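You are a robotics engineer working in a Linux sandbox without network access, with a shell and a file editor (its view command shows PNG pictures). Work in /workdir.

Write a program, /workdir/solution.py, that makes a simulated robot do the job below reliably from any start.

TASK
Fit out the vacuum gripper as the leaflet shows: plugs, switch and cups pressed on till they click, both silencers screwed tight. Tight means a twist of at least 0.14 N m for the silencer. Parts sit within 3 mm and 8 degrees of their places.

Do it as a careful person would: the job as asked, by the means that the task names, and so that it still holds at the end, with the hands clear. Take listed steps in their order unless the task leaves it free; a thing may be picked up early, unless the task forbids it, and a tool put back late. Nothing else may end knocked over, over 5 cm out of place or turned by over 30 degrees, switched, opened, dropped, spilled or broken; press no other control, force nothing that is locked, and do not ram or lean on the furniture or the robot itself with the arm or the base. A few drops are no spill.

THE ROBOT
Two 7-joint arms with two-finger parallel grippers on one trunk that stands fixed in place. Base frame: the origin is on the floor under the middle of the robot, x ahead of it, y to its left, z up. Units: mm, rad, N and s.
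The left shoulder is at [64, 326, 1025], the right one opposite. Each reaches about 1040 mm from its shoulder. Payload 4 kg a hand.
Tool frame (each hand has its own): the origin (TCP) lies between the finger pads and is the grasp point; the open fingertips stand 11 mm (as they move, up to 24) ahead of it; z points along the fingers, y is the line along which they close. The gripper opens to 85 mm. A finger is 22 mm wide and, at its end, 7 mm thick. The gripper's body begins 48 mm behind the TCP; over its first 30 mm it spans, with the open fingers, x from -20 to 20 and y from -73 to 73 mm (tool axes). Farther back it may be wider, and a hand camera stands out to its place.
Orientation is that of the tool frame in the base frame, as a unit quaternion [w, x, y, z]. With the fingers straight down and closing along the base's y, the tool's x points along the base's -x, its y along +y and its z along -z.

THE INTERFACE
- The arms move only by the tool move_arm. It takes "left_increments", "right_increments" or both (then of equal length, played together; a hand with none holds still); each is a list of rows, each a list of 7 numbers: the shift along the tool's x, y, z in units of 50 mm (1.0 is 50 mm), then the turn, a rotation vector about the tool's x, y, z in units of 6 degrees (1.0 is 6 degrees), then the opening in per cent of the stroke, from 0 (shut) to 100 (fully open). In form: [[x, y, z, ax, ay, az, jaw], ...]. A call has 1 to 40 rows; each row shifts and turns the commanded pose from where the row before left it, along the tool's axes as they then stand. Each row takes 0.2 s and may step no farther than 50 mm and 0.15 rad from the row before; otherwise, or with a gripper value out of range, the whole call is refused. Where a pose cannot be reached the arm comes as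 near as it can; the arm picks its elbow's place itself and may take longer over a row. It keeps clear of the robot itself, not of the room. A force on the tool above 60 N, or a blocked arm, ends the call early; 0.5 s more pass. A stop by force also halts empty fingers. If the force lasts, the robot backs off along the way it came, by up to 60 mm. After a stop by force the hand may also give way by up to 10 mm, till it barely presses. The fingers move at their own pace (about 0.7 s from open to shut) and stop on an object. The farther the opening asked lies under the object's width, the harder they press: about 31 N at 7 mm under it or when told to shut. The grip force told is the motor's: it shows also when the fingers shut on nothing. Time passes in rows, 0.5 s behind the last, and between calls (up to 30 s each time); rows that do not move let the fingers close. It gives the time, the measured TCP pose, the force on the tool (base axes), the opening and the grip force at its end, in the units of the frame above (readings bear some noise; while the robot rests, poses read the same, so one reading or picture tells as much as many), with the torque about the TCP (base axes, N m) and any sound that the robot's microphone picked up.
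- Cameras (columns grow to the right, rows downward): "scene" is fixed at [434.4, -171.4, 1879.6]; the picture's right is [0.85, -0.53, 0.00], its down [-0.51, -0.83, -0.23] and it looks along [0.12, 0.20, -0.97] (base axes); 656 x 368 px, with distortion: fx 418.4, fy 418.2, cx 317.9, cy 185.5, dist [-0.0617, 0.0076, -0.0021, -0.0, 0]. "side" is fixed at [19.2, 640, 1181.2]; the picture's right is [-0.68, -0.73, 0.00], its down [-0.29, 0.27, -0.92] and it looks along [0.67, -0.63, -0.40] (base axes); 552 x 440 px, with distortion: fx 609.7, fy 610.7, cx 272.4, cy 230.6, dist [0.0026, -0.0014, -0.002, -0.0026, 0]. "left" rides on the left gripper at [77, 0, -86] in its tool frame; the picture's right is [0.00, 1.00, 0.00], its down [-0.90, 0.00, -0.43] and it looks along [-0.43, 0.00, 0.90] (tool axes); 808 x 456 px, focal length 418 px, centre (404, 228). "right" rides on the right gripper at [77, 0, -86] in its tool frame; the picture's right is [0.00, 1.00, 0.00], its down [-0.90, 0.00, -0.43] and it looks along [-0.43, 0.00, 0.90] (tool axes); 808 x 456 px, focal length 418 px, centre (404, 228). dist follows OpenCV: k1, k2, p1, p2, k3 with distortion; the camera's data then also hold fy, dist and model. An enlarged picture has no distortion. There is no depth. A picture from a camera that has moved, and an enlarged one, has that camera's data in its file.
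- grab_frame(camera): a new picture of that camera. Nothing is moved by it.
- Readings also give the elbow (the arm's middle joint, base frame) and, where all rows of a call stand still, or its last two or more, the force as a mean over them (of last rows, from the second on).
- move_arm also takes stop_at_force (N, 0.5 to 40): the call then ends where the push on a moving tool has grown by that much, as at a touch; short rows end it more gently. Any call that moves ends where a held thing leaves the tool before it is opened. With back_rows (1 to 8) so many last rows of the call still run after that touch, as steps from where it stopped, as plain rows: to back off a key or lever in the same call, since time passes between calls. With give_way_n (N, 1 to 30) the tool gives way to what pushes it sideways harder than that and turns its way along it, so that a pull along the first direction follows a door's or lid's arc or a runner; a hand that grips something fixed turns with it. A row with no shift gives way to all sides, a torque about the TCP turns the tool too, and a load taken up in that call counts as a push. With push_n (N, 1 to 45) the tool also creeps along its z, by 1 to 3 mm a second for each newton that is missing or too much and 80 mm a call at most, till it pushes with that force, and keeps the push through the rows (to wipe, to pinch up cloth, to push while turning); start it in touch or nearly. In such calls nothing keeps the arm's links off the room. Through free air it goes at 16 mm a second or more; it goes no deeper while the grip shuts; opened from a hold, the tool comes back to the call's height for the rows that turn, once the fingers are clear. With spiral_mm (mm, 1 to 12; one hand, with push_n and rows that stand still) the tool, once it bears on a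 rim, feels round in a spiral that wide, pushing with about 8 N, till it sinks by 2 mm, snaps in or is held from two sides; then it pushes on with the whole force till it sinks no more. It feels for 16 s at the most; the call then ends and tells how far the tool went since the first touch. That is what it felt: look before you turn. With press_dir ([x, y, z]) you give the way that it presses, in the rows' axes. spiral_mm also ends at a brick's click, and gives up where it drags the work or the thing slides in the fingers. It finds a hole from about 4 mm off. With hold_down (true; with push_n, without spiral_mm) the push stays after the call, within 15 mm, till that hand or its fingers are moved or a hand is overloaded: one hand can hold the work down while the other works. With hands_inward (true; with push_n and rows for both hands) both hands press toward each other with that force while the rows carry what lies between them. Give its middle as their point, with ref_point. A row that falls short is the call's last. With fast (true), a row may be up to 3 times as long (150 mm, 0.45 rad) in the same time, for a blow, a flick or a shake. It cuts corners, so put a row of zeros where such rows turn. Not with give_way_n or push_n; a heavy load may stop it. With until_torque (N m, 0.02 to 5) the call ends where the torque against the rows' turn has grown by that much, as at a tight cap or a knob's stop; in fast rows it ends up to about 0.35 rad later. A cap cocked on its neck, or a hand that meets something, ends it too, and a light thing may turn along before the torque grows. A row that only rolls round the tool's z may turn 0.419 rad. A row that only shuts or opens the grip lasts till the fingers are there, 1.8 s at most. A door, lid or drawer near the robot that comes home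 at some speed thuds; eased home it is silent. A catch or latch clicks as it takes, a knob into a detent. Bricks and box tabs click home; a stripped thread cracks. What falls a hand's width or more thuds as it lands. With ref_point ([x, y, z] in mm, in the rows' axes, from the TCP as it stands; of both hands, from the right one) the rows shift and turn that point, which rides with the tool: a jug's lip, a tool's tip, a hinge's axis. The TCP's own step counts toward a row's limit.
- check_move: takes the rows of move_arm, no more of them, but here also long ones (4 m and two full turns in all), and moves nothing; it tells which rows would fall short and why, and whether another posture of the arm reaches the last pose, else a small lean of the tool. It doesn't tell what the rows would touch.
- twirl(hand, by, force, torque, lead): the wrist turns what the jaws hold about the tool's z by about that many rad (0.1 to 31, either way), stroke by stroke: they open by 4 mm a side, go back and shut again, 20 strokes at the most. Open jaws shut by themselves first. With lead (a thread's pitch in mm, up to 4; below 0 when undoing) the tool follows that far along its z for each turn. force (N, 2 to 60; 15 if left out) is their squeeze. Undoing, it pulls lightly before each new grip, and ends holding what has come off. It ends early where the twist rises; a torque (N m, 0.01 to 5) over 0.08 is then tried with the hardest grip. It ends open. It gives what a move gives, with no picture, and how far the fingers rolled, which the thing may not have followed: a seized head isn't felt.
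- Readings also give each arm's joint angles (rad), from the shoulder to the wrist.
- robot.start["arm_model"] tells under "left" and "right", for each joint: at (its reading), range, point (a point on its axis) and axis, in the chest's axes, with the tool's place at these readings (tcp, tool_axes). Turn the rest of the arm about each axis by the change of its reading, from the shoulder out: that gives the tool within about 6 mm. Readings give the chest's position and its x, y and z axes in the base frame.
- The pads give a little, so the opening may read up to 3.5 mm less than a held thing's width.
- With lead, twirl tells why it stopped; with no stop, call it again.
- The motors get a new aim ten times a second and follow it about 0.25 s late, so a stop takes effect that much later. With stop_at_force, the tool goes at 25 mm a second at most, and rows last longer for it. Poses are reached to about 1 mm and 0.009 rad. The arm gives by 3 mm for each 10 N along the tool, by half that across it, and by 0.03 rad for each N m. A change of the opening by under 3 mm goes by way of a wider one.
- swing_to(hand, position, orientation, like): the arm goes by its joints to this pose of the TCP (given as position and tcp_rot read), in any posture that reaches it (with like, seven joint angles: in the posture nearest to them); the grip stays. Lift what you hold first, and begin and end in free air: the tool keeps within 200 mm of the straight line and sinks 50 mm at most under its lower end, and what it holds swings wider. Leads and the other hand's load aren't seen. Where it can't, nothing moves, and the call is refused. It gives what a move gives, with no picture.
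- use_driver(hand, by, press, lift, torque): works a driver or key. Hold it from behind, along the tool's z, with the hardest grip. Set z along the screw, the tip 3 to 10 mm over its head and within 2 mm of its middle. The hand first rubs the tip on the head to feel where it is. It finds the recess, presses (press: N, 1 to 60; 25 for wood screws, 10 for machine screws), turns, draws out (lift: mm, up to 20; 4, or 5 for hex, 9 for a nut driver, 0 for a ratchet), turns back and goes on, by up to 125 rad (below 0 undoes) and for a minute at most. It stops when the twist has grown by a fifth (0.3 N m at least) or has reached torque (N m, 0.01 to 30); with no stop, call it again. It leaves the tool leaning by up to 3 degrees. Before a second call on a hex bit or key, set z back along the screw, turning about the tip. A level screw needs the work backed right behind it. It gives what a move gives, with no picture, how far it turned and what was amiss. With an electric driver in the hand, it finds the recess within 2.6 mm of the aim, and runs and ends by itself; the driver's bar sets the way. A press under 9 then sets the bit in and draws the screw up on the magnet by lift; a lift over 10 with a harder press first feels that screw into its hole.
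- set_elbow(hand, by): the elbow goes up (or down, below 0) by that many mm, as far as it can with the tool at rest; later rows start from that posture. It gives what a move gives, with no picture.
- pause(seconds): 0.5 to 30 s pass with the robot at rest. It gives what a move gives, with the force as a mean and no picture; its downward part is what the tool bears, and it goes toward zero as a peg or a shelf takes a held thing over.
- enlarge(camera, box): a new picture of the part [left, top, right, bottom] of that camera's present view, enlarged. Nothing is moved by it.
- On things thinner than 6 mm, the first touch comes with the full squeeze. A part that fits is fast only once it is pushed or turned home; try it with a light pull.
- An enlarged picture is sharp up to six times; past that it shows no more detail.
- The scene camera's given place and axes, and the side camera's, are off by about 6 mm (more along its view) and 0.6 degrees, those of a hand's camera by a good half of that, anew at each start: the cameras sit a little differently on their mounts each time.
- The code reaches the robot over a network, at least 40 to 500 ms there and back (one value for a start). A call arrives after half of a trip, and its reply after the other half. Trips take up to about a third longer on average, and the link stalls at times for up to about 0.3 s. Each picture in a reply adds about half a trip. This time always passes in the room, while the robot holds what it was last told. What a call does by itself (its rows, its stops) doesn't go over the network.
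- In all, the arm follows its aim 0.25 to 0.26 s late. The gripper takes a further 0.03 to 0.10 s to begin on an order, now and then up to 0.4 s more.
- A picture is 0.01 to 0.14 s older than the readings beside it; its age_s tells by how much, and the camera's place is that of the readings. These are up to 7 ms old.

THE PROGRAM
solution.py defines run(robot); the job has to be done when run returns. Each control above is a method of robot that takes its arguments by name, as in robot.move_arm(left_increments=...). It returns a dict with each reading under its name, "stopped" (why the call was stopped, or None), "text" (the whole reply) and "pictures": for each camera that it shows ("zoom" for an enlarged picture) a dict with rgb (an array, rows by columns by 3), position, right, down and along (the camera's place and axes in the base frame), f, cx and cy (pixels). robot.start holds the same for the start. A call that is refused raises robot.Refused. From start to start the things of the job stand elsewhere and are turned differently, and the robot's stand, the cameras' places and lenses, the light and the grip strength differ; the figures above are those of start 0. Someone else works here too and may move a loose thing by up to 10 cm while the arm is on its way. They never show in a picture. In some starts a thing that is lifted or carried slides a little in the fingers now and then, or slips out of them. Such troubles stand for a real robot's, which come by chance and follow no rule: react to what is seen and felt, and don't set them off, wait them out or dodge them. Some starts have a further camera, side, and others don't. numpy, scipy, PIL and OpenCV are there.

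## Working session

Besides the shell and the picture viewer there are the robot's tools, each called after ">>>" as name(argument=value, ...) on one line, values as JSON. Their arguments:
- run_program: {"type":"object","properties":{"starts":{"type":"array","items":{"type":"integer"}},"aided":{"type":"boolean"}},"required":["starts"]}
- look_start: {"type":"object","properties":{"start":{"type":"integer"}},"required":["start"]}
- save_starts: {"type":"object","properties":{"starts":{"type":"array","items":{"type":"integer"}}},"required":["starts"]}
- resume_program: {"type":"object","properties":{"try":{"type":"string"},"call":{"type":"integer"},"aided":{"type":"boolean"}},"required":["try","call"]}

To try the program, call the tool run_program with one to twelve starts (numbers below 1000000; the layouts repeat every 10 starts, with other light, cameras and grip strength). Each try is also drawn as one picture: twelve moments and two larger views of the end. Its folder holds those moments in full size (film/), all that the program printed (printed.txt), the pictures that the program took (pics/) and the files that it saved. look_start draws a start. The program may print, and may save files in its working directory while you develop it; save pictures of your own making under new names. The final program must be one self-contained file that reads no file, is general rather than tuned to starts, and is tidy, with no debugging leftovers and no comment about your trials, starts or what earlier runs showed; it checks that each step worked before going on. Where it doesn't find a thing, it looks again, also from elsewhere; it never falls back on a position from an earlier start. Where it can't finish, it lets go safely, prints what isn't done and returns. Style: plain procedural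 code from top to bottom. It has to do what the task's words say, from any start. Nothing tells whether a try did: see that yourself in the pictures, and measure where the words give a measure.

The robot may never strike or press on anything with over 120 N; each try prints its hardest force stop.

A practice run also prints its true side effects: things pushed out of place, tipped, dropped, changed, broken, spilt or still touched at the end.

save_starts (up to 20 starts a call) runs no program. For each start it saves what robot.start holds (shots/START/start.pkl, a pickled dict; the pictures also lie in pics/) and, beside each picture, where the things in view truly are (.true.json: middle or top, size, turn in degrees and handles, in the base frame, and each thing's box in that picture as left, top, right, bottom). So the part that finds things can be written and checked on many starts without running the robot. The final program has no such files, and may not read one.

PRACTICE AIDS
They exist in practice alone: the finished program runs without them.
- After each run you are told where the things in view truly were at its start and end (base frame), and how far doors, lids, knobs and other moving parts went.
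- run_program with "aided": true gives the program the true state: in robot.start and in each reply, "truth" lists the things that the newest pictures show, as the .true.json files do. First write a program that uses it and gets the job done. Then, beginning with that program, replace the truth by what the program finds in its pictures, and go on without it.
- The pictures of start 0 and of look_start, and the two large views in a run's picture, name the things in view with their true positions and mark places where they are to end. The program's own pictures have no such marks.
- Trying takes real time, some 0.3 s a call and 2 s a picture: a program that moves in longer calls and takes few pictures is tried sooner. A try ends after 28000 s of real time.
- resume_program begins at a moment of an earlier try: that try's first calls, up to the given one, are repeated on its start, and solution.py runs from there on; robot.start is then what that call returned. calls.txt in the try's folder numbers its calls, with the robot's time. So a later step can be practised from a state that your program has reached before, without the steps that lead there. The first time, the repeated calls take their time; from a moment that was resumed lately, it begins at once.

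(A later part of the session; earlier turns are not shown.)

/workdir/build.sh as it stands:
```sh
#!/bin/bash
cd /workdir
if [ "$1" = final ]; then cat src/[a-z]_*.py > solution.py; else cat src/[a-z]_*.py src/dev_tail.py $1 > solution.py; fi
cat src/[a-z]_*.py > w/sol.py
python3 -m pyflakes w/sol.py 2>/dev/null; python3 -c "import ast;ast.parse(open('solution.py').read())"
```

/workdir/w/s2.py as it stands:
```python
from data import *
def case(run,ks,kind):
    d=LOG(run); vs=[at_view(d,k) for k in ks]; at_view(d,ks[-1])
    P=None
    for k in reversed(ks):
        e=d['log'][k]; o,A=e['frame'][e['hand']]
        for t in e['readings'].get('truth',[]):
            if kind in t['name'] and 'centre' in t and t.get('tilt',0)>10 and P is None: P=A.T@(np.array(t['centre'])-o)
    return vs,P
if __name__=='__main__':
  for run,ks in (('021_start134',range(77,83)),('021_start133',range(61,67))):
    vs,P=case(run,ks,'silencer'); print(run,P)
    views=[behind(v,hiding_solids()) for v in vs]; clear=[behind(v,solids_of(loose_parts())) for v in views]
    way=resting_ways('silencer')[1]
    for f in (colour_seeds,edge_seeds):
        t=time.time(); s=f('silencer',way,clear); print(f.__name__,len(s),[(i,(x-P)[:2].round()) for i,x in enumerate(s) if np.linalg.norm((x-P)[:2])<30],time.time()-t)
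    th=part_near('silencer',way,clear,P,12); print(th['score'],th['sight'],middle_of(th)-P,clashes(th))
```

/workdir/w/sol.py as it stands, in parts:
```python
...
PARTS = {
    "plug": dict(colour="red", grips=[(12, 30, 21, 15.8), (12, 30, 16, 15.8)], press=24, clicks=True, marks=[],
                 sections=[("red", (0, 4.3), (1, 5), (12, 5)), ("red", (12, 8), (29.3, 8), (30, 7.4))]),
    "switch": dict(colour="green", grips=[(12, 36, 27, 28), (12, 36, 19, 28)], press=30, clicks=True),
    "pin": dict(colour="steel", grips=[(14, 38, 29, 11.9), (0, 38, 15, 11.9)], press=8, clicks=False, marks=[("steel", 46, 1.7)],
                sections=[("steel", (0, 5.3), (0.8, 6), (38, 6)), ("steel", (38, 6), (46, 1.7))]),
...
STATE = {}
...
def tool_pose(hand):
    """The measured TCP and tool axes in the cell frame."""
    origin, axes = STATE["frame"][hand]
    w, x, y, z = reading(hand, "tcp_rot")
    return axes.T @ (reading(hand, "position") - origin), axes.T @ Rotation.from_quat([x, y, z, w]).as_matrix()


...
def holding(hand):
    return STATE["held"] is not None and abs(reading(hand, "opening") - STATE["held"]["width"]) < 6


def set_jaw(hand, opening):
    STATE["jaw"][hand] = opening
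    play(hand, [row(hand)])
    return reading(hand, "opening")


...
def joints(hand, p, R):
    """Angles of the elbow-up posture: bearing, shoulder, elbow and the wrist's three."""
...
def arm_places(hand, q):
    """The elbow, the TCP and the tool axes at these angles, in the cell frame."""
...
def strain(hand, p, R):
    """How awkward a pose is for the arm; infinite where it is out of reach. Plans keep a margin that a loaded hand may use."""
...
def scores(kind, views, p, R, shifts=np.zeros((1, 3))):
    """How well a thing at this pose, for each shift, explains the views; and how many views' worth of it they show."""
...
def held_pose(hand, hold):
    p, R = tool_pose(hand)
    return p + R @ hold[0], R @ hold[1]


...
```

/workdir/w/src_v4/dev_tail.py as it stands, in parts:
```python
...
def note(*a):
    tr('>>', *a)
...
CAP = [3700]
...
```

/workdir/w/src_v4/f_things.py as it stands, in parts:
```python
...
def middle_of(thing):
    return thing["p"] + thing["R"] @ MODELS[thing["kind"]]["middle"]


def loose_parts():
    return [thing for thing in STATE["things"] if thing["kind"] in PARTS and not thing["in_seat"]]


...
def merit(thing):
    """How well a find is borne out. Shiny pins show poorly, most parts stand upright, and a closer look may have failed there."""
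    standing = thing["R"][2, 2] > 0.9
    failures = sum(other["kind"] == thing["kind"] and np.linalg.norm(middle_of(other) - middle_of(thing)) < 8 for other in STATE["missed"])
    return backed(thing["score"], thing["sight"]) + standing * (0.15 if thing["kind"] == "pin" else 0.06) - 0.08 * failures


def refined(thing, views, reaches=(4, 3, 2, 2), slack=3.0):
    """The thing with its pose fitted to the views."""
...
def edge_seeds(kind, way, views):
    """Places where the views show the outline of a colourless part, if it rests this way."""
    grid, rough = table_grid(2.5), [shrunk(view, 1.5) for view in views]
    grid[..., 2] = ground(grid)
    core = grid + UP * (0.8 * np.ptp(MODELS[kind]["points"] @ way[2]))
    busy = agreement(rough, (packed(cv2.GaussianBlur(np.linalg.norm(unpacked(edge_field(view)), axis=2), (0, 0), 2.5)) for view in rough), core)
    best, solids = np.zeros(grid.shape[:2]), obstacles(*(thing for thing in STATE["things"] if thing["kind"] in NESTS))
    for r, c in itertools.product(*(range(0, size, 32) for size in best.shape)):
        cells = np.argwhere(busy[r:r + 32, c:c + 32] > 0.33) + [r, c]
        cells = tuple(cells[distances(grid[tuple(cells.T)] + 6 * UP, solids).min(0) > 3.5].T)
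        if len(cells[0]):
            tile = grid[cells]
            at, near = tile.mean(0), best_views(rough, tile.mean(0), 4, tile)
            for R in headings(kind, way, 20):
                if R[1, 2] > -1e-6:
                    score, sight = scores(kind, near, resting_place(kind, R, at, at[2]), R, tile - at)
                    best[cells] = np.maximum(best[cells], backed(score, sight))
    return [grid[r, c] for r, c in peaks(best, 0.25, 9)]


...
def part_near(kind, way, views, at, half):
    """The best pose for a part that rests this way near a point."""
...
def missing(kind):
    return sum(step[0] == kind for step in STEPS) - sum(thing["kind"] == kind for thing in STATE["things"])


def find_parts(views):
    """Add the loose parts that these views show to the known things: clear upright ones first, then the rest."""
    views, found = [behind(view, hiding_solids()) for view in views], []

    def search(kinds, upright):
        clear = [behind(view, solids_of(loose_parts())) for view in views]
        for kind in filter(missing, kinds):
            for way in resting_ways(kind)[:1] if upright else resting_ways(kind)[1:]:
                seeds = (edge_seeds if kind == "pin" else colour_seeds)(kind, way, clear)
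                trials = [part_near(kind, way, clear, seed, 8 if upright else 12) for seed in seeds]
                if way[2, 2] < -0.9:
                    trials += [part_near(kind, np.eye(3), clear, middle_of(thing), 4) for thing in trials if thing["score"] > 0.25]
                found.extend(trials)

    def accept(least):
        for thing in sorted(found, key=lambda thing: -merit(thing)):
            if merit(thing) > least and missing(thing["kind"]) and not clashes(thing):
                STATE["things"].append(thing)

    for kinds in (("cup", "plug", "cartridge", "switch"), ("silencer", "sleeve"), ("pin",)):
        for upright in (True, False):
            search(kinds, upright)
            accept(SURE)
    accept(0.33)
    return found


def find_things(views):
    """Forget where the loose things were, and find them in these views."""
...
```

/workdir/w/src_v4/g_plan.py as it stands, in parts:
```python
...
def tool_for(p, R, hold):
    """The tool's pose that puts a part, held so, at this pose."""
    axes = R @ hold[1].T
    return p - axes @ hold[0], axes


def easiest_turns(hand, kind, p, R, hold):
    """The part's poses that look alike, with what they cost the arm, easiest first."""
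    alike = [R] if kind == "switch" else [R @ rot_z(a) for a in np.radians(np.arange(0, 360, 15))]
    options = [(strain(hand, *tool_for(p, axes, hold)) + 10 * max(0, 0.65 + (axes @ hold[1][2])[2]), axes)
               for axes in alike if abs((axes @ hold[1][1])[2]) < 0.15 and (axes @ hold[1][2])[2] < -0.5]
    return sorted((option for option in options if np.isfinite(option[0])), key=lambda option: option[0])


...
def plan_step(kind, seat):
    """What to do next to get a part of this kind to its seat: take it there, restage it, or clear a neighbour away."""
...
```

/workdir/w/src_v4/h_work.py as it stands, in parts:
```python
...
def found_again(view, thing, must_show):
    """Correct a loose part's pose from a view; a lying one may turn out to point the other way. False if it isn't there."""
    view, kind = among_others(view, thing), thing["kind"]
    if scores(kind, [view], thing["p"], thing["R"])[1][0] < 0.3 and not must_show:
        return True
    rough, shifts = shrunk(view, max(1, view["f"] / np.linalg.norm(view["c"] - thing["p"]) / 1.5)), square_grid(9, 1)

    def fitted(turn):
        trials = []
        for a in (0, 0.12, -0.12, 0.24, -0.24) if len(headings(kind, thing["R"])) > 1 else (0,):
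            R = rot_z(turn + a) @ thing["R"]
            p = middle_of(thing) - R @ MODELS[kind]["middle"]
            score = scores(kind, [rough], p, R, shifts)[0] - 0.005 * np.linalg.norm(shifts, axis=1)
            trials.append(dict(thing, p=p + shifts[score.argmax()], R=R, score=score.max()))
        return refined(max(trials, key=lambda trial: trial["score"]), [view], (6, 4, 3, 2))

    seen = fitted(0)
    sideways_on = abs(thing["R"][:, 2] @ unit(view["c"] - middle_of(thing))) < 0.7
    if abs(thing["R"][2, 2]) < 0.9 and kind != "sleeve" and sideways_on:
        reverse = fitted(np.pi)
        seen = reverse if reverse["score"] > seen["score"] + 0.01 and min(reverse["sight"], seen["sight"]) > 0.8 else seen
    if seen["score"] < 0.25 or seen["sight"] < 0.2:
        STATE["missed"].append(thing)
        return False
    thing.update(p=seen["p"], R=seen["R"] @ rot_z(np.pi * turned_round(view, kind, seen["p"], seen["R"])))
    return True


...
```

View /workdir/w/o.png

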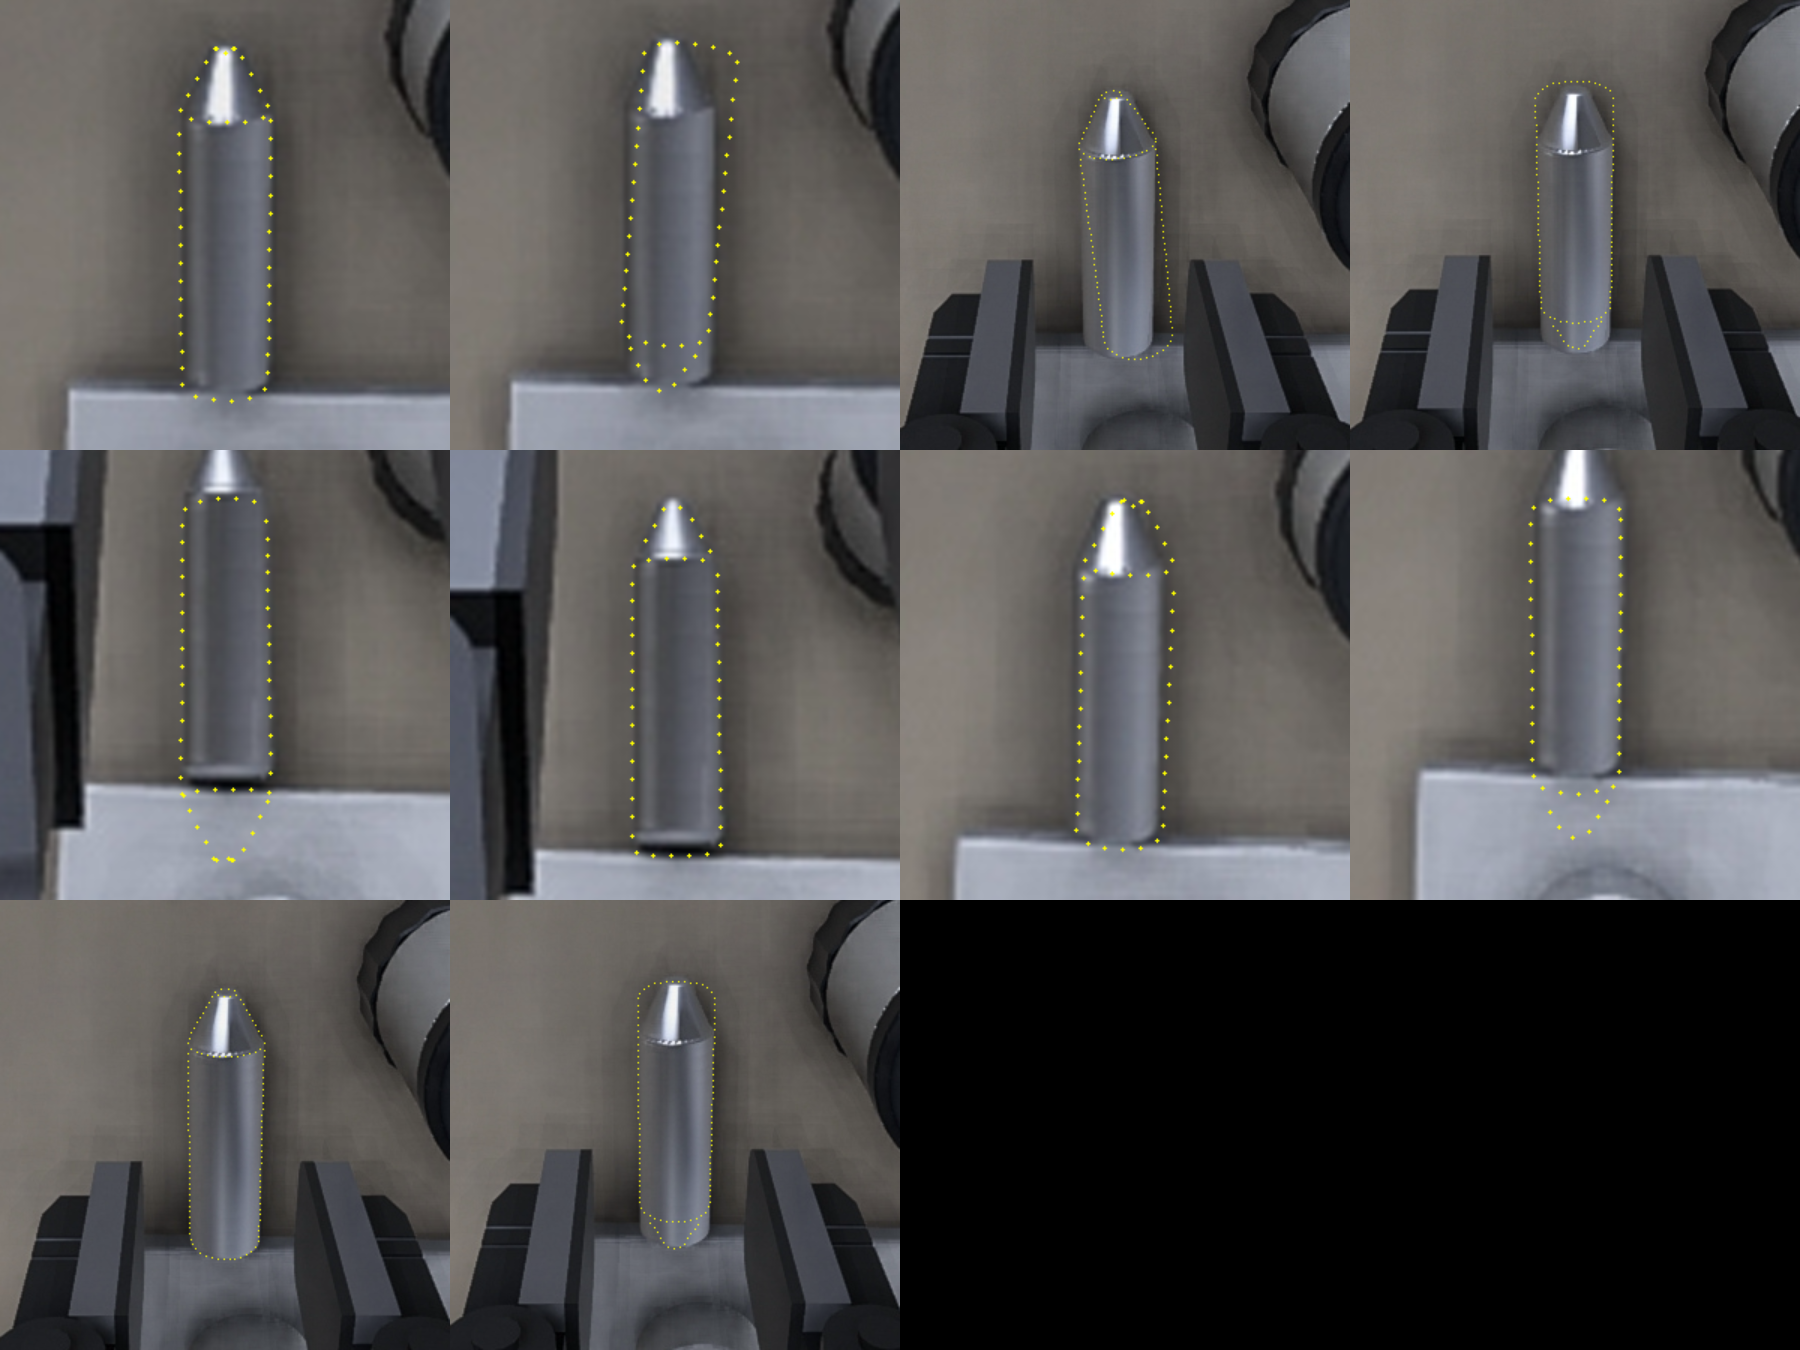

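```bash
cd /workdir; python3 - <<'E'
f='src/h_work.py'; s=open(f).read()
old=s[s.index("            score = scores(kind, [rough], p, R, shifts)[0] - 0.005"):s.index("    seen = fitted(0)\n")]
new='''            score = scores(kind, [rough], p, R, shifts)[0] - 0.005 * np.linalg.norm(shifts, axis=1)
            trials.append(refined(dict(thing, p=p + shifts[score.argmax()], R=R), [view], (6, 4, 3, 2)))
        return max(trials, key=lambda trial: trial["score"])

'''
s=s.replace(old,new)
s=s.replace("for a in (0, 0.12, -0.12, 0.24, -0.24) if","for a in (0, 0.08, -0.08, 0.16, -0.16, 0.28, -0.28) if")
open(f,'w').write(s)

f='src/f_things.py'; s=open(f).read()
s=s.replace("    def search(kinds, upright):","    def search(kinds, upright, seeds_of):")
s=s.replace('''                seeds = (edge_seeds if kind == "pin" else colour_seeds)(kind, way, clear)
                trials = [part_near(kind, way, clear, seed, 8 if upright else 12) for seed in seeds]
''','''                trials = [part_near(kind, way, clear, seed, 8 if upright else 12) for seed in seeds_of(kind, way, clear)]
''')
s=s.replace('''    for kinds in (("cup", "plug", "cartridge", "switch"), ("silencer", "sleeve"), ("pin",)):
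        for upright in (True, False):
            search(kinds, upright)
''','''    for kinds, seeds_of in ((("cup", "plug", "cartridge", "switch"), colour_seeds), (("silencer", "sleeve"), colour_seeds),
                            (("silencer", "sleeve", "pin"), edge_seeds)):
        for upright in (True, False):
            search(kinds, upright, seeds_of)
''')
s=s.replace("busy[r:r + 32, c:c + 32] > 0.33)","busy[r:r + 32, c:c + 32] > (0.33 if kind == \"pin\" else 0.15))")
open(f,'w').write(s)

f='src/g_plan.py'; s=open(f).read()
old=s[s.index("    options = [(strain(hand, *tool_for(p, axes, hold))"):s.index("    return sorted((option for option in options if np.isfinite")]
new='''    options = []
    for axes in alike:
        sideways, down = abs(axes[2] @ hold[1][1]), -axes[2] @ hold[1][2]
        if sideways < 0.55 and down > 0.5:
            options.append((strain(hand, *tool_for(p, axes, hold)) + 10 * max(0, 0.65 - down) + 12 * max(0, sideways - 0.13), axes))
'''
s=s.replace(old,new)
open(f,'w').write(s)
E
./build.sh; cd w; cat > s3.py <<'E'
from s2 import *
def chain(kind,seat):
    t0=time.time()
    for i in range(5):
        plan=plan_step(kind,np.array(seat,float))
        print('  ',plan and (plan['thing']['kind'],plan['hand'],plan['grip']['family'],plan['grip']['hold'][0].round(1),round(plan['cost'],1),plan['to_seat'],plan['pick']['R'][2].round(2),plan['goal'][0].round(),plan['goal'][1][:,2].round(1)),round(time.time()-t0))
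        if not plan or plan['to_seat']: break
        plan['thing'].update(p=plan['goal'][0],R=plan['goal'][1])
for run,ks,kind,seat in (('021_start132',range(117,123),'cup',(100,-52,30)),('021_start134',range(77,83),'silencer',(15,48,18.5)),('021_start133',range(61,67),'silencer',(15,48,18.5))):
    vs,P=case(run,ks,kind); print(run,P); STATE['held']=None
    t=time.time(); find_things(vs); print(time.time()-t,[(t['kind'],(middle_of(t)-P).round(1),round(merit(t),2)) for t in loose_parts() if t['kind']==kind],{k:missing(k) for k in PARTS if missing(k)})
    chain(kind,seat)
E
python3 s3.py
```

```text
021_start132 [ -47.51 -120.48  -35.5 ]
4.625728607177734 [('cup', array([-0.2,  0.5,  0.7]), np.float64(0.67))] {}
   ('cup', 'right', (0, 52), array([-21.2,   0. ,  33.7]), np.float64(6.2), True, array([-0.38, -0.25, -0.89]), array([100., -52.,  30.]), array([0., 0., 1.])) 2
021_start134 [-162.76   49.38  -34.87]
28.889991760253906 [('silencer', array([ 0.9,  0.2, -0.1]), np.float64(0.7))] {}
   ('silencer', 'right', (0, -110), array([17.2,  0. , 15. ]), np.float64(5.1), False, array([-0.31, -0.25, -0.92]), array([-101., -154.,  -35.]), array([ 1. , -0.3,  0. ])) 4
   ('silencer', 'right', (0, -38), array([17.5,  0. , 42.4]), np.float64(4.3), True, array([ 0.79, -0.  , -0.62]), array([15., 48., 18.]), array([0., 0., 1.])) 4
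021_start133 [  4.67 -11.26  15.04]
38.26312756538391 [('silencer', array([-0.6,  0.6, -0. ]), np.float64(0.7))] {}
   ('silencer', 'right', (0, -90), array([ 6. ,  0. , 21.8]), np.float64(3.5), False, array([ 0.02,  0.  , -1.  ]), array([ -51., -141.,  -35.]), array([ 0.5, -0.9,  0. ])) 9
   ('silencer', 'left', (0, 38), array([-17.5,   0. ,  42.4]), np.float64(3.9), True, array([-0.79,  0.  , -0.62]), array([15., 48., 18.]), array([0., 0., 1.])) 9
```

```bash
cd /workdir/w; (python3 t8.py 21 480 > t8a.txt 2>&1 &); python3 t8.py 22 480 > t8b.txt 2>&1; sleep 45; cat t8a.txt t8b.txt | cut -c1-4 | sort | uniq -c; grep -h FAIL t8a.txt t8b.txt
```

```text
      6 FAIL
     56 ok  
FAIL 2 switch 4 [-47. 104. -50.] [ 0.3 -1.   0. ] NO PLAN 22s
FAIL 6 switch 4 [-84. 101. -50.] [ 0.9 -0.4  0. ] NO PLAN 48s
FAIL 4 switch 5 [-40. 115. -50.] [-0.  0. -1.] NO PLAN 5s
FAIL 3 switch 1 [237. 155. -50.] [0.2 1.  0. ] NO PLAN 41s
FAIL 0 switch 2 [ 71. -18.   0.] [-1.   0.2  0. ] NO PLAN 73s
FAIL 3 pin 1 [-128.   18.  -50.] [0.8 0.6 0. ] NO PLAN 40s
```

```bash
cd /workdir; cat > w/drop.py <<'E'

# test only: let go of the part somewhere on its way, to exercise the recovery
_swing = swing
RNG = []
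CAP[0] = 4200
def swing(hand, p, R):
    if not RNG: RNG.append(np.random.default_rng(int(STATE['robot'].start['pictures']['scene']['rgb'].sum()) % 100000))
    held = STATE['held']
    if held and holding(hand) and RNG[0].random() < 0.22:
        start, q = joints(hand, *tool_pose(hand)), joints(hand, p, R)
        if _swing(hand, *arm_places(hand, start + RNG[0].random() * (q - start))[1:]):
            note('TEST DROP', held['kind'], held_pose(hand, held['hold'])[0].round())
            set_jaw(hand, held['width'] + 8); set_jaw(hand, 0)
        return False
    return _swing(hand, p, R)
E
./build.sh w/drop.py; rm -rf w/src_v5; cp -r src w/src_v5
```

```text
(no output)
```

>>> run_program(starts=[140,141,142,143,144,145,146,147,148,149], aided=true)

```text
start 140: the program ran to its end; ended at 1869 s after 669 calls; force stops 0; side effects: gripper pin on the floor; picture: runs/022_start140/film.png
truly, at the start (base frame, mm): spacer sleeve middle [688.0, 297.0, 755.0], turned 65.0 degrees; spacer sleeve middle [630.0, 328.0, 755.0], turned 55.0 degrees; spacer sleeve middle [607.0, -173.0, 755.0], turned 137.0 degrees; spacer sleeve middle [516.0, 10.0, 755.0], turned -23.0 degrees; pump cartridge middle [581.0, 74.0, 766.0], turned 176.0 degrees; locating pin middle [848.0, 184.0, 763.0], turned 99.0 degrees; pump cartridge middle [588.0, 268.0, 766.0], turned 94.0 degrees; locating pin middle [593.0, 8.0, 763.0], turned -176.0 degrees; suction cup middle [579.0, 202.0, 757.0], turned 97.0 degrees; suction cup middle [533.0, 308.0, 757.0], turned -68.0 degrees; suction cup middle [554.0, -262.0, 757.0], turned -148.0 degrees; suction cup middle [697.0, -416.0, 757.0], turned -175.0 degrees; silencer middle [565.0, 129.0, 762.0], turned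 -55.0 degrees; blanking plug middle [927.0, -241.0, 755.0], turned -15.0 degrees; silencer middle [603.0, -119.0, 762.0], turned 178.0 degrees; blanking plug middle [568.0, -489.0, 755.0], turned 109.0 degrees
truly, at the end (base frame, mm): spacer sleeve middle [688.0, 297.0, 755.0], turned 65.0 degrees; spacer sleeve middle [630.0, 328.0, 755.0], turned 55.0 degrees; spacer sleeve middle [608.0, -176.0, 755.0], turned 139.0 degrees; spacer sleeve middle [516.0, 10.0, 755.0], turned -23.0 degrees; pump cartridge middle [581.0, 74.0, 766.0], turned 176.0 degrees; locating pin middle [211.0, 182.0, 6.0], turned -146.0 degrees; pump cartridge middle [588.0, 268.0, 766.0], turned 94.0 degrees; locating pin middle [720.0, 69.0, 813.0], turned 67.0 degrees; suction cup middle [579.0, 202.0, 757.0], turned 97.0 degrees; suction cup middle [533.0, 308.0, 757.0], turned -68.0 degrees; suction cup middle [554.0, -262.0, 757.0], turned -148.0 degrees; suction cup middle [697.0, -416.0, 757.0], turned -175.0 degrees; silencer middle [565.0, 129.0, 762.0], turned -55.0 degrees; blanking plug middle [670.0, -85.0, 807.0], turned -14.0 degrees; silencer middle [533.0, -137.0, 755.0], turned -28.0 degrees; blanking plug middle [718.0, 10.0, 807.0], turned 50.0 degrees
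Not done: pin, cartridge, cartridge, silencer, silencer, sleeve, sleeve, sleeve, sleeve, cup, cup, cup, cup
cpu 1076 calls 667 views 161 t 1869 {'PLAN call': 18, 'STAGE': 7, 'LOST': 5, 'FAILED': 5, '>> things': 13}

start 141: the program ran to its end; ended at 2019 s after 839 calls; force stops 0; side effects: none; picture: runs/022_start141/film.png
truly, at the start (base frame, mm): spacer sleeve middle [713.0, -454.0, 755.0], turned -177.0 degrees; spacer sleeve middle [732.0, -172.0, 755.0], turned 10.0 degrees; spacer sleeve middle [202.0, -604.0, 755.0], turned -165.0 degrees; spacer sleeve middle [212.0, -753.0, 755.0], turned -21.0 degrees; pump cartridge middle [757.0, -375.0, 766.0], turned -174.0 degrees; locating pin middle [411.0, -370.0, 763.0], turned -120.0 degrees; pump cartridge middle [642.0, -539.0, 766.0], turned 45.0 degrees; locating pin middle [544.0, -213.0, 763.0], turned 142.0 degrees; suction cup middle [377.0, -432.0, 757.0], turned 138.0 degrees; suction cup middle [616.0, -176.0, 757.0], turned -50.0 degrees; suction cup middle [333.0, -499.0, 757.0], turned -12.0 degrees; suction cup middle [311.0, -410.0, 757.0], turned 16.0 degrees; silencer middle [801.0, -314.0, 762.0], turned -1.0 degrees; blanking plug middle [145.0, -678.0, 755.0], turned 37.0 degrees; silencer middle [251.0, -458.0, 762.0], turned 112.0 degrees; blanking plug middle [439.0, -774.0, 755.0], turned -63.0 degrees
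truly, at the end (base frame, mm): spacer sleeve middle [412.0, -533.0, 805.0], turned 132.0 degrees; spacer sleeve middle [553.0, -391.0, 805.0], turned 116.0 degrees; spacer sleeve middle [485.0, -606.0, 805.0], turned 180.0 degrees; spacer sleeve middle [627.0, -464.0, 805.0], turned 54.0 degrees; pump cartridge middle [543.0, -543.0, 816.0], turned 156.0 degrees; locating pin middle [446.0, -572.0, 813.0], turned -78.0 degrees; pump cartridge middle [585.0, -500.0, 816.0], turned 44.0 degrees; locating pin middle [593.0, -425.0, 813.0], turned 113.0 degrees; suction cup middle [627.0, -465.0, 837.0], turned 138.0 degrees; suction cup middle [554.0, -391.0, 837.0], turned -65.0 degrees; suction cup middle [412.0, -532.0, 837.0], turned 67.0 degrees; suction cup middle [486.0, -606.0, 837.0], turned 2.0 degrees; silencer middle [585.0, -501.0, 826.0], turned -16.0 degrees; blanking plug middle [550.0, -465.0, 807.0], turned 53.0 degrees; silencer middle [543.0, -543.0, 826.0], turned 113.0 degrees; blanking plug middle [449.0, -499.0, 807.0], turned -48.0 degrees
Done.
cpu 274 calls 838 views 156 t 2019 {'PLAN call': 25, 'STAGE': 4, 'LOST': 4, 'FAILED': 4, '>> things': 5, 'spiral_mm': 1}

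start 142: the program ran to its end; ended at 3023 s after 1289 calls; force stops 0; side effects: none; picture: runs/022_start142/film.png
truly, at the start (base frame, mm): spacer sleeve middle [773.0, 308.0, 755.0], turned 21.0 degrees; spacer sleeve middle [542.0, 278.0, 755.0], turned 0.0 degrees; spacer sleeve middle [578.0, -294.0, 755.0], turned 124.0 degrees; spacer sleeve middle [664.0, -442.0, 755.0], turned -94.0 degrees; pump cartridge middle [757.0, 190.0, 772.0], turned -134.0 degrees; locating pin middle [519.0, -12.0, 763.0], turned 87.0 degrees; pump cartridge middle [616.0, 344.0, 766.0], turned 85.0 degrees; locating pin middle [601.0, 265.0, 763.0], turned 90.0 degrees; suction cup middle [605.0, 57.0, 757.0], turned 75.0 degrees; suction cup middle [620.0, -65.0, 757.0], turned -116.0 degrees; suction cup middle [720.0, -415.0, 757.0], turned 77.0 degrees; suction cup middle [542.0, -177.0, 757.0], turned 38.0 degrees; silencer middle [538.0, 70.0, 762.0], turned 49.0 degrees; blanking plug middle [629.0, 9.0, 755.0], turned 95.0 degrees; silencer middle [805.0, -366.0, 762.0], turned 57.0 degrees; blanking plug middle [612.0, -378.0, 755.0], turned 6.0 degrees
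truly, at the end (base frame, mm): spacer sleeve middle [772.0, 65.0, 805.0], turned -9.0 degrees; spacer sleeve middle [668.0, 65.0, 805.0], turned -13.0 degrees; spacer sleeve middle [772.0, -135.0, 805.0], turned 138.0 degrees; spacer sleeve middle [668.0, -135.0, 805.0], turned -78.0 degrees; locating pin middle [720.0, -139.0, 813.0], turned 34.0 degrees; pump cartridge middle [768.0, -50.0, 816.0], turned 25.0 degrees; locating pin middle [720.0, 69.0, 813.0], turned 73.0 degrees; suction cup middle [668.0, 65.0, 837.0], turned 151.0 degrees; suction cup middle [706.0, -60.0, 805.0], turned -25.0 degrees; suction cup middle [772.0, -135.0, 837.0], turned 93.0 degrees; suction cup middle [772.0, 65.0, 837.0], turned 53.0 degrees; silencer middle [768.0, 10.0, 826.0], turned 50.0 degrees; blanking plug middle [670.0, -85.0, 807.0], turned 111.0 degrees; silencer middle [768.0, -50.0, 826.0], turned 72.0 degrees; blanking plug middle [718.0, 10.0, 807.0], turned -47.0 degrees; vacuum switch middle [674.0, -23.0, 810.0], turned -90.0 degrees
Not done: cup
cpu 1124 calls 1289 views 259 t 3023 {'PLAN call': 32, 'STAGE': 8, 'LOST': 6, 'FAILED': 9, '>> things': 18, 'home part': 1}

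start 143: the program ran to its end; ended at 2038 s after 680 calls; force stops 0; side effects: none; picture: runs/022_start143/film.png
truly, at the start (base frame, mm): spacer sleeve middle [595.0, 175.0, 755.0], turned -68.0 degrees; spacer sleeve middle [807.0, 174.0, 755.0], turned -21.0 degrees; spacer sleeve middle [597.0, -133.0, 755.0], turned 159.0 degrees; spacer sleeve middle [530.0, -263.0, 755.0], turned -131.0 degrees; pump cartridge middle [537.0, 21.0, 766.0], turned -179.0 degrees; locating pin middle [558.0, -67.0, 763.0], turned -145.0 degrees; pump cartridge middle [602.0, 97.0, 766.0], turned -7.0 degrees; locating pin middle [642.0, 273.0, 763.0], turned -173.0 degrees; suction cup middle [567.0, -202.0, 757.0], turned 108.0 degrees; suction cup middle [589.0, 43.0, 757.0], turned 125.0 degrees; suction cup middle [820.0, -405.0, 757.0], turned 147.0 degrees; suction cup middle [554.0, -320.0, 757.0], turned -154.0 degrees; silencer middle [545.0, 210.0, 762.0], turned -105.0 degrees; blanking plug middle [662.0, -462.0, 755.0], turned -70.0 degrees; silencer middle [571.0, -513.0, 762.0], turned -107.0 degrees; blanking plug middle [570.0, -416.0, 755.0], turned 80.0 degrees
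truly, at the end (base frame, mm): spacer sleeve middle [595.0, 175.0, 755.0], turned -68.0 degrees; spacer sleeve middle [807.0, 174.0, 755.0], turned -21.0 degrees; spacer sleeve middle [580.0, -45.0, 755.0], turned 174.0 degrees; spacer sleeve middle [530.0, -263.0, 755.0], turned -131.0 degrees; pump cartridge middle [537.0, 21.0, 766.0], turned -179.0 degrees; locating pin middle [720.0, 18.0, 813.0], turned -145.0 degrees; pump cartridge middle [602.0, 97.0, 766.0], turned -7.0 degrees; locating pin middle [733.0, -155.0, 796.0], turned 157.0 degrees; suction cup middle [567.0, -202.0, 757.0], turned 108.0 degrees; suction cup middle [589.0, 43.0, 757.0], turned 125.0 degrees; suction cup middle [820.0, -405.0, 757.0], turned 147.0 degrees; suction cup middle [554.0, -320.0, 757.0], turned -154.0 degrees; silencer middle [545.0, 210.0, 762.0], turned -105.0 degrees; blanking plug middle [670.0, -135.0, 807.0], turned 101.0 degrees; silencer middle [571.0, -513.0, 762.0], turned -107.0 degrees; blanking plug middle [718.0, -40.0, 807.0], turned 75.0 degrees
Not done: pin, cartridge, cartridge, silencer, silencer, sleeve, sleeve, sleeve, sleeve, cup, cup, cup, cup
cpu 1148 calls 679 views 170 t 2038 {'PLAN call': 18, 'STAGE': 9, 'LOST': 6, 'FAILED': 9, '>> things': 15}

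start 144: the program ran to its end; ended at 1128 s after 579 calls; force stops 0; side effects: none; picture: runs/022_start144/film.png
truly, at the start (base frame, mm): spacer sleeve middle [712.0, -186.0, 755.0], turned -2.0 degrees; spacer sleeve middle [889.0, -466.0, 755.0], turned -61.0 degrees; spacer sleeve middle [535.0, -736.0, 755.0], turned 28.0 degrees; spacer sleeve middle [442.0, -532.0, 755.0], turned 22.0 degrees; pump cartridge middle [544.0, -423.0, 766.0], turned -10.0 degrees; locating pin middle [766.0, -463.0, 763.0], turned -2.0 degrees; pump cartridge middle [565.0, -328.0, 766.0], turned -59.0 degrees; locating pin middle [792.0, -373.0, 769.0], turned 106.0 degrees; suction cup middle [646.0, -305.0, 757.0], turned -70.0 degrees; suction cup middle [501.0, -510.0, 757.0], turned -149.0 degrees; suction cup middle [408.0, -837.0, 757.0], turned 21.0 degrees; suction cup middle [387.0, -573.0, 757.0], turned 47.0 degrees; silencer middle [783.0, -280.0, 762.0], turned 144.0 degrees; blanking plug middle [435.0, -469.0, 755.0], turned -85.0 degrees; silencer middle [514.0, -847.0, 762.0], turned -109.0 degrees; blanking plug middle [327.0, -527.0, 755.0], turned -95.0 degrees
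truly, at the end (base frame, mm): spacer sleeve middle [659.0, -426.0, 805.0], turned -33.0 degrees; spacer sleeve middle [519.0, -568.0, 805.0], turned -76.0 degrees; spacer sleeve middle [591.0, -641.0, 805.0], turned 43.0 degrees; spacer sleeve middle [733.0, -499.0, 805.0], turned 53.0 degrees; pump cartridge middle [692.0, -536.0, 816.0], turned -10.0 degrees; locating pin middle [699.0, -460.0, 813.0], turned -47.0 degrees; pump cartridge middle [649.0, -578.0, 816.0], turned -89.0 degrees; locating pin middle [552.0, -607.0, 813.0], turned 76.0 degrees; suction cup middle [733.0, -500.0, 837.0], turned -85.0 degrees; suction cup middle [592.0, -641.0, 837.0], turned -149.0 degrees; suction cup middle [518.0, -568.0, 837.0], turned 51.0 degrees; suction cup middle [660.0, -426.0, 837.0], turned 63.0 degrees; silencer middle [692.0, -536.0, 826.0], turned 130.0 degrees; blanking plug middle [555.0, -534.0, 807.0], turned -85.0 degrees; silencer middle [649.0, -578.0, 826.0], turned -93.0 degrees; blanking plug middle [656.0, -501.0, 807.0], turned -80.0 degrees
Done.
cpu 111 calls 579 views 100 t 1128 {'PLAN call': 17, '>> things': 1}

start 145: the program ran to its end; ended at 1897 s after 917 calls; force stops 0; side effects: none; picture: runs/022_start145/film.png
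truly, at the start (base frame, mm): spacer sleeve middle [384.0, -365.0, 755.0], turned 104.0 degrees; spacer sleeve middle [549.0, -180.0, 755.0], turned -89.0 degrees; spacer sleeve middle [155.0, -661.0, 755.0], turned 99.0 degrees; spacer sleeve middle [251.0, -831.0, 755.0], turned 169.0 degrees; pump cartridge middle [646.0, -114.0, 766.0], turned -111.0 degrees; locating pin middle [525.0, -265.0, 763.0], turned 15.0 degrees; pump cartridge middle [609.0, -164.0, 747.0], turned -39.0 degrees; locating pin middle [709.0, -312.0, 746.0], turned -130.0 degrees; suction cup middle [270.0, -508.0, 757.0], turned -41.0 degrees; suction cup middle [653.0, -412.0, 757.0], turned -1.0 degrees; suction cup middle [423.0, -403.0, 757.0], turned 148.0 degrees; suction cup middle [515.0, -714.0, 757.0], turned 141.0 degrees; silencer middle [703.0, -355.0, 762.0], turned -29.0 degrees; blanking plug middle [320.0, -465.0, 755.0], turned 114.0 degrees; silencer middle [367.0, -787.0, 762.0], turned 118.0 degrees; blanking plug middle [260.0, -719.0, 755.0], turned 143.0 degrees
truly, at the end (base frame, mm): spacer sleeve middle [627.0, -465.0, 805.0], turned 104.0 degrees; spacer sleeve middle [553.0, -391.0, 805.0], turned -59.0 degrees; spacer sleeve middle [412.0, -532.0, 805.0], turned 53.0 degrees; spacer sleeve middle [486.0, -606.0, 805.0], turned -146.0 degrees; pump cartridge middle [586.0, -500.0, 816.0], turned -111.0 degrees; locating pin middle [593.0, -425.0, 813.0], turned -23.0 degrees; pump cartridge middle [543.0, -543.0, 816.0], turned 114.0 degrees; locating pin middle [446.0, -572.0, 813.0], turned 100.0 degrees; suction cup middle [412.0, -532.0, 837.0], turned -26.0 degrees; suction cup middle [627.0, -465.0, 837.0], turned -31.0 degrees; suction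 cup middle [554.0, -391.0, 837.0], turned 164.0 degrees; suction cup middle [486.0, -606.0, 837.0], turned 157.0 degrees; silencer middle [585.0, -501.0, 826.0], turned -45.0 degrees; blanking plug middle [449.0, -499.0, 807.0], turned 114.0 degrees; silencer middle [543.0, -543.0, 826.0], turned 139.0 degrees; blanking plug middle [550.0, -465.0, 807.0], turned -172.0 degrees
Done.
cpu 351 calls 917 views 176 t 1897 {'PLAN call': 26, 'STAGE': 5, 'LOST': 6, 'FAILED': 6, '>> things': 8, 'home part': 1}

start 146: the program ran to its end; ended at 672 s after 270 calls; force stops 0; side effects: none; picture: runs/022_start146/film.png
truly, at the start (base frame, mm): spacer sleeve middle [430.0, -438.0, 755.0], turned 99.0 degrees; spacer sleeve middle [535.0, -274.0, 755.0], turned 158.0 degrees; spacer sleeve middle [368.0, -856.0, 755.0], turned -126.0 degrees; spacer sleeve middle [343.0, -756.0, 755.0], turned -83.0 degrees; pump cartridge middle [731.0, -439.0, 766.0], turned 113.0 degrees; locating pin middle [510.0, -680.0, 763.0], turned -133.0 degrees; pump cartridge middle [282.0, -478.0, 766.0], turned 38.0 degrees; locating pin middle [385.0, -414.0, 763.0], turned -3.0 degrees; suction cup middle [638.0, -352.0, 757.0], turned 29.0 degrees; suction cup middle [483.0, -327.0, 757.0], turned 10.0 degrees; suction cup middle [74.0, -818.0, 757.0], turned 128.0 degrees; suction cup middle [383.0, -499.0, 757.0], turned 77.0 degrees; silencer middle [645.0, -453.0, 762.0], turned -87.0 degrees; blanking plug middle [249.0, -503.0, 755.0], turned 0.0 degrees; silencer middle [301.0, -896.0, 762.0], turned 21.0 degrees; blanking plug middle [253.0, -649.0, 755.0], turned 86.0 degrees
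truly, at the end (base frame, mm): spacer sleeve middle [430.0, -438.0, 755.0], turned 99.0 degrees; spacer sleeve middle [535.0, -274.0, 755.0], turned 158.0 degrees; spacer sleeve middle [368.0, -856.0, 755.0], turned -126.0 degrees; spacer sleeve middle [343.0, -756.0, 755.0], turned -83.0 degrees; pump cartridge middle [479.0, -607.0, 816.0], turned 98.0 degrees; locating pin middle [487.0, -531.0, 813.0], turned -118.0 degrees; pump cartridge middle [319.0, -573.0, 747.0], turned -34.0 degrees; locating pin middle [340.0, -678.0, 813.0], turned -34.0 degrees; suction cup middle [638.0, -352.0, 757.0], turned 29.0 degrees; suction cup middle [483.0, -327.0, 757.0], turned 10.0 degrees; suction cup middle [74.0, -818.0, 757.0], turned 128.0 degrees; suction cup middle [383.0, -499.0, 757.0], turned 77.0 degrees; silencer middle [645.0, -453.0, 762.0], turned -87.0 degrees; blanking plug middle [444.0, -571.0, 807.0], turned 15.0 degrees; silencer middle [301.0, -896.0, 762.0], turned 21.0 degrees; blanking plug middle [343.0, -605.0, 807.0], turned 41.0 degrees
Not done: cartridge, silencer, silencer, sleeve, sleeve, sleeve, sleeve, cup, cup, cup, cup
cpu 249 calls 270 views 61 t 672 {'PLAN call': 10, 'STAGE': 1, 'LOST': 1, 'FAILED': 1, '>> things': 3}

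start 147: the program ran to its end; ended at 1542 s after 661 calls; force stops 0; side effects: none; picture: runs/022_start147/film.png
truly, at the start (base frame, mm): spacer sleeve middle [637.0, -200.0, 755.0], turned 45.0 degrees; spacer sleeve middle [465.0, -279.0, 755.0], turned 9.0 degrees; spacer sleeve middle [376.0, -555.0, 755.0], turned -179.0 degrees; spacer sleeve middle [173.0, -715.0, 755.0], turned -156.0 degrees; pump cartridge middle [599.0, -374.0, 766.0], turned 159.0 degrees; locating pin middle [391.0, -484.0, 763.0], turned 117.0 degrees; pump cartridge middle [390.0, -409.0, 766.0], turned -23.0 degrees; locating pin middle [826.0, -350.0, 763.0], turned -10.0 degrees; suction cup middle [446.0, -395.0, 757.0], turned -123.0 degrees; suction cup middle [583.0, -244.0, 757.0], turned 123.0 degrees; suction cup middle [472.0, -704.0, 757.0], turned -11.0 degrees; suction cup middle [328.0, -398.0, 757.0], turned -80.0 degrees; silencer middle [646.0, -125.0, 762.0], turned 117.0 degrees; blanking plug middle [366.0, -803.0, 755.0], turned -42.0 degrees; silencer middle [237.0, -587.0, 762.0], turned -46.0 degrees; blanking plug middle [295.0, -859.0, 755.0], turned 145.0 degrees
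truly, at the end (base frame, mm): spacer sleeve middle [486.0, -606.0, 805.0], turned 0.0 degrees; spacer sleeve middle [627.0, -464.0, 805.0], turned 9.0 degrees; spacer sleeve middle [553.0, -391.0, 805.0], turned 147.0 degrees; spacer sleeve middle [412.0, -533.0, 805.0], turned -112.0 degrees; pump cartridge middle [586.0, -500.0, 816.0], turned 117.0 degrees; locating pin middle [593.0, -425.0, 813.0], turned 132.0 degrees; pump cartridge middle [543.0, -543.0, 816.0], turned -38.0 degrees; locating pin middle [446.0, -572.0, 813.0], turned -40.0 degrees; suction cup middle [627.0, -465.0, 837.0], turned -123.0 degrees; suction cup middle [554.0, -391.0, 837.0], turned 108.0 degrees; suction cup middle [486.0, -606.0, 837.0], turned 4.0 degrees; suction cup middle [412.0, -532.0, 837.0], turned -95.0 degrees; silencer middle [543.0, -543.0, 826.0], turned 102.0 degrees; blanking plug middle [550.0, -465.0, 807.0], turned -118.0 degrees; silencer middle [585.0, -501.0, 826.0], turned -1.0 degrees; blanking plug middle [449.0, -499.0, 807.0], turned 176.0 degrees
Done.
cpu 147 calls 661 views 114 t 1542 {'PLAN call': 19, 'STAGE': 1, 'LOST': 1, 'SLID': 1, 'FAILED': 1, '>> things': 2}

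start 148: the program ran to its end; ended at 3161 s after 1458 calls; force stops 0; side effects: none; picture: runs/022_start148/film.png
truly, at the start (base frame, mm): spacer sleeve middle [542.0, -270.0, 755.0], turned 15.0 degrees; spacer sleeve middle [618.0, -549.0, 755.0], turned 33.0 degrees; spacer sleeve middle [132.0, -655.0, 755.0], turned 143.0 degrees; spacer sleeve middle [398.0, -803.0, 755.0], turned 55.0 degrees; pump cartridge middle [409.0, -480.0, 766.0], turned 76.0 degrees; locating pin middle [634.0, -305.0, 763.0], turned -143.0 degrees; pump cartridge middle [557.0, -422.0, 772.0], turned 75.0 degrees; locating pin middle [332.0, -608.0, 763.0], turned -150.0 degrees; suction cup middle [344.0, -491.0, 757.0], turned 98.0 degrees; suction cup middle [722.0, -368.0, 757.0], turned -99.0 degrees; suction cup middle [253.0, -643.0, 757.0], turned -70.0 degrees; suction cup middle [200.0, -765.0, 757.0], turned 137.0 degrees; silencer middle [439.0, -377.0, 762.0], turned -172.0 degrees; blanking plug middle [317.0, -891.0, 755.0], turned 87.0 degrees; silencer middle [135.0, -908.0, 762.0], turned -150.0 degrees; blanking plug middle [264.0, -722.0, 761.0], turned -171.0 degrees
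truly, at the end (base frame, mm): spacer sleeve middle [483.0, -532.0, 805.0], turned -15.0 degrees; spacer sleeve middle [557.0, -606.0, 805.0], turned 48.0 degrees; spacer sleeve middle [341.0, -674.0, 805.0], turned 173.0 degrees; spacer sleeve middle [415.0, -747.0, 805.0], turned 119.0 degrees; pump cartridge middle [472.0, -684.0, 816.0], turned 37.0 degrees; locating pin middle [375.0, -714.0, 813.0], turned -112.0 degrees; pump cartridge middle [515.0, -642.0, 816.0], turned 60.0 degrees; locating pin middle [523.0, -566.0, 813.0], turned -135.0 degrees; suction cup middle [556.0, -606.0, 837.0], turned 97.0 degrees; suction cup middle [415.0, -747.0, 837.0], turned -54.0 degrees; suction cup middle [483.0, -532.0, 837.0], turned 75.0 degrees; suction cup middle [342.0, -674.0, 837.0], turned -76.0 degrees; silencer middle [515.0, -642.0, 826.0], turned -177.0 degrees; blanking plug middle [479.0, -607.0, 807.0], turned 46.0 degrees; silencer middle [472.0, -684.0, 826.0], turned -12.0 degrees; blanking plug middle [378.0, -640.0, 807.0], turned -156.0 degrees
Done.
cpu 533 calls 1456 views 306 t 3161 {'PLAN call': 43, 'STAGE': 18, 'LOST': 15, 'FAILED': 16, '>> things': 19, 'spiral_mm': 3, 'home part': 1}

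start 149: the program ran to its end; ended at 646 s after 255 calls; force stops 0; side effects: none; picture: runs/022_start149/film.png
truly, at the start (base frame, mm): spacer sleeve middle [649.0, -611.0, 755.0], turned -99.0 degrees; spacer sleeve middle [743.0, -194.0, 755.0], turned 33.0 degrees; spacer sleeve middle [341.0, -475.0, 755.0], turned 142.0 degrees; spacer sleeve middle [358.0, -853.0, 755.0], turned 7.0 degrees; pump cartridge middle [857.0, -303.0, 766.0], turned 76.0 degrees; locating pin middle [550.0, -370.0, 763.0], turned 102.0 degrees; pump cartridge middle [782.0, -401.0, 766.0], turned 78.0 degrees; locating pin middle [581.0, -345.0, 763.0], turned 44.0 degrees; suction cup middle [653.0, -198.0, 757.0], turned -80.0 degrees; suction cup middle [442.0, -445.0, 757.0], turned -116.0 degrees; suction cup middle [395.0, -505.0, 757.0], turned -58.0 degrees; suction cup middle [478.0, -345.0, 757.0], turned -10.0 degrees; silencer middle [666.0, -123.0, 762.0], turned -55.0 degrees; blanking plug middle [475.0, -692.0, 755.0], turned 164.0 degrees; silencer middle [311.0, -586.0, 762.0], turned -117.0 degrees; blanking plug middle [624.0, -405.0, 755.0], turned -88.0 degrees
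truly, at the end (base frame, mm): spacer sleeve middle [649.0, -611.0, 755.0], turned -99.0 degrees; spacer sleeve middle [743.0, -194.0, 755.0], turned 33.0 degrees; spacer sleeve middle [341.0, -475.0, 755.0], turned 142.0 degrees; spacer sleeve middle [358.0, -853.0, 755.0], turned 7.0 degrees; pump cartridge middle [857.0, -303.0, 766.0], turned 76.0 degrees; locating pin middle [629.0, -461.0, 813.0], turned 87.0 degrees; pump cartridge middle [782.0, -401.0, 766.0], turned 78.0 degrees; locating pin middle [503.0, -539.0, 796.0], turned 17.0 degrees; suction cup middle [653.0, -198.0, 757.0], turned -80.0 degrees; suction cup middle [442.0, -445.0, 757.0], turned -116.0 degrees; suction cup middle [395.0, -505.0, 757.0], turned -58.0 degrees; suction cup middle [478.0, -345.0, 757.0], turned -10.0 degrees; silencer middle [666.0, -123.0, 762.0], turned -55.0 degrees; blanking plug middle [585.0, -501.0, 807.0], turned 42.0 degrees; silencer middle [311.0, -586.0, 762.0], turned -117.0 degrees; blanking plug middle [484.0, -534.0, 807.0], turned -163.0 degrees
Not done: pin, cartridge, cartridge, silencer, silencer, sleeve, sleeve, sleeve, sleeve, cup, cup, cup, cup
cpu 326 calls 255 views 65 t 646 {'PLAN call': 8, 'STAGE': 1, 'LOST': 1, 'FAILED': 3, '>> things': 5, 'spiral_mm': 1}
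```

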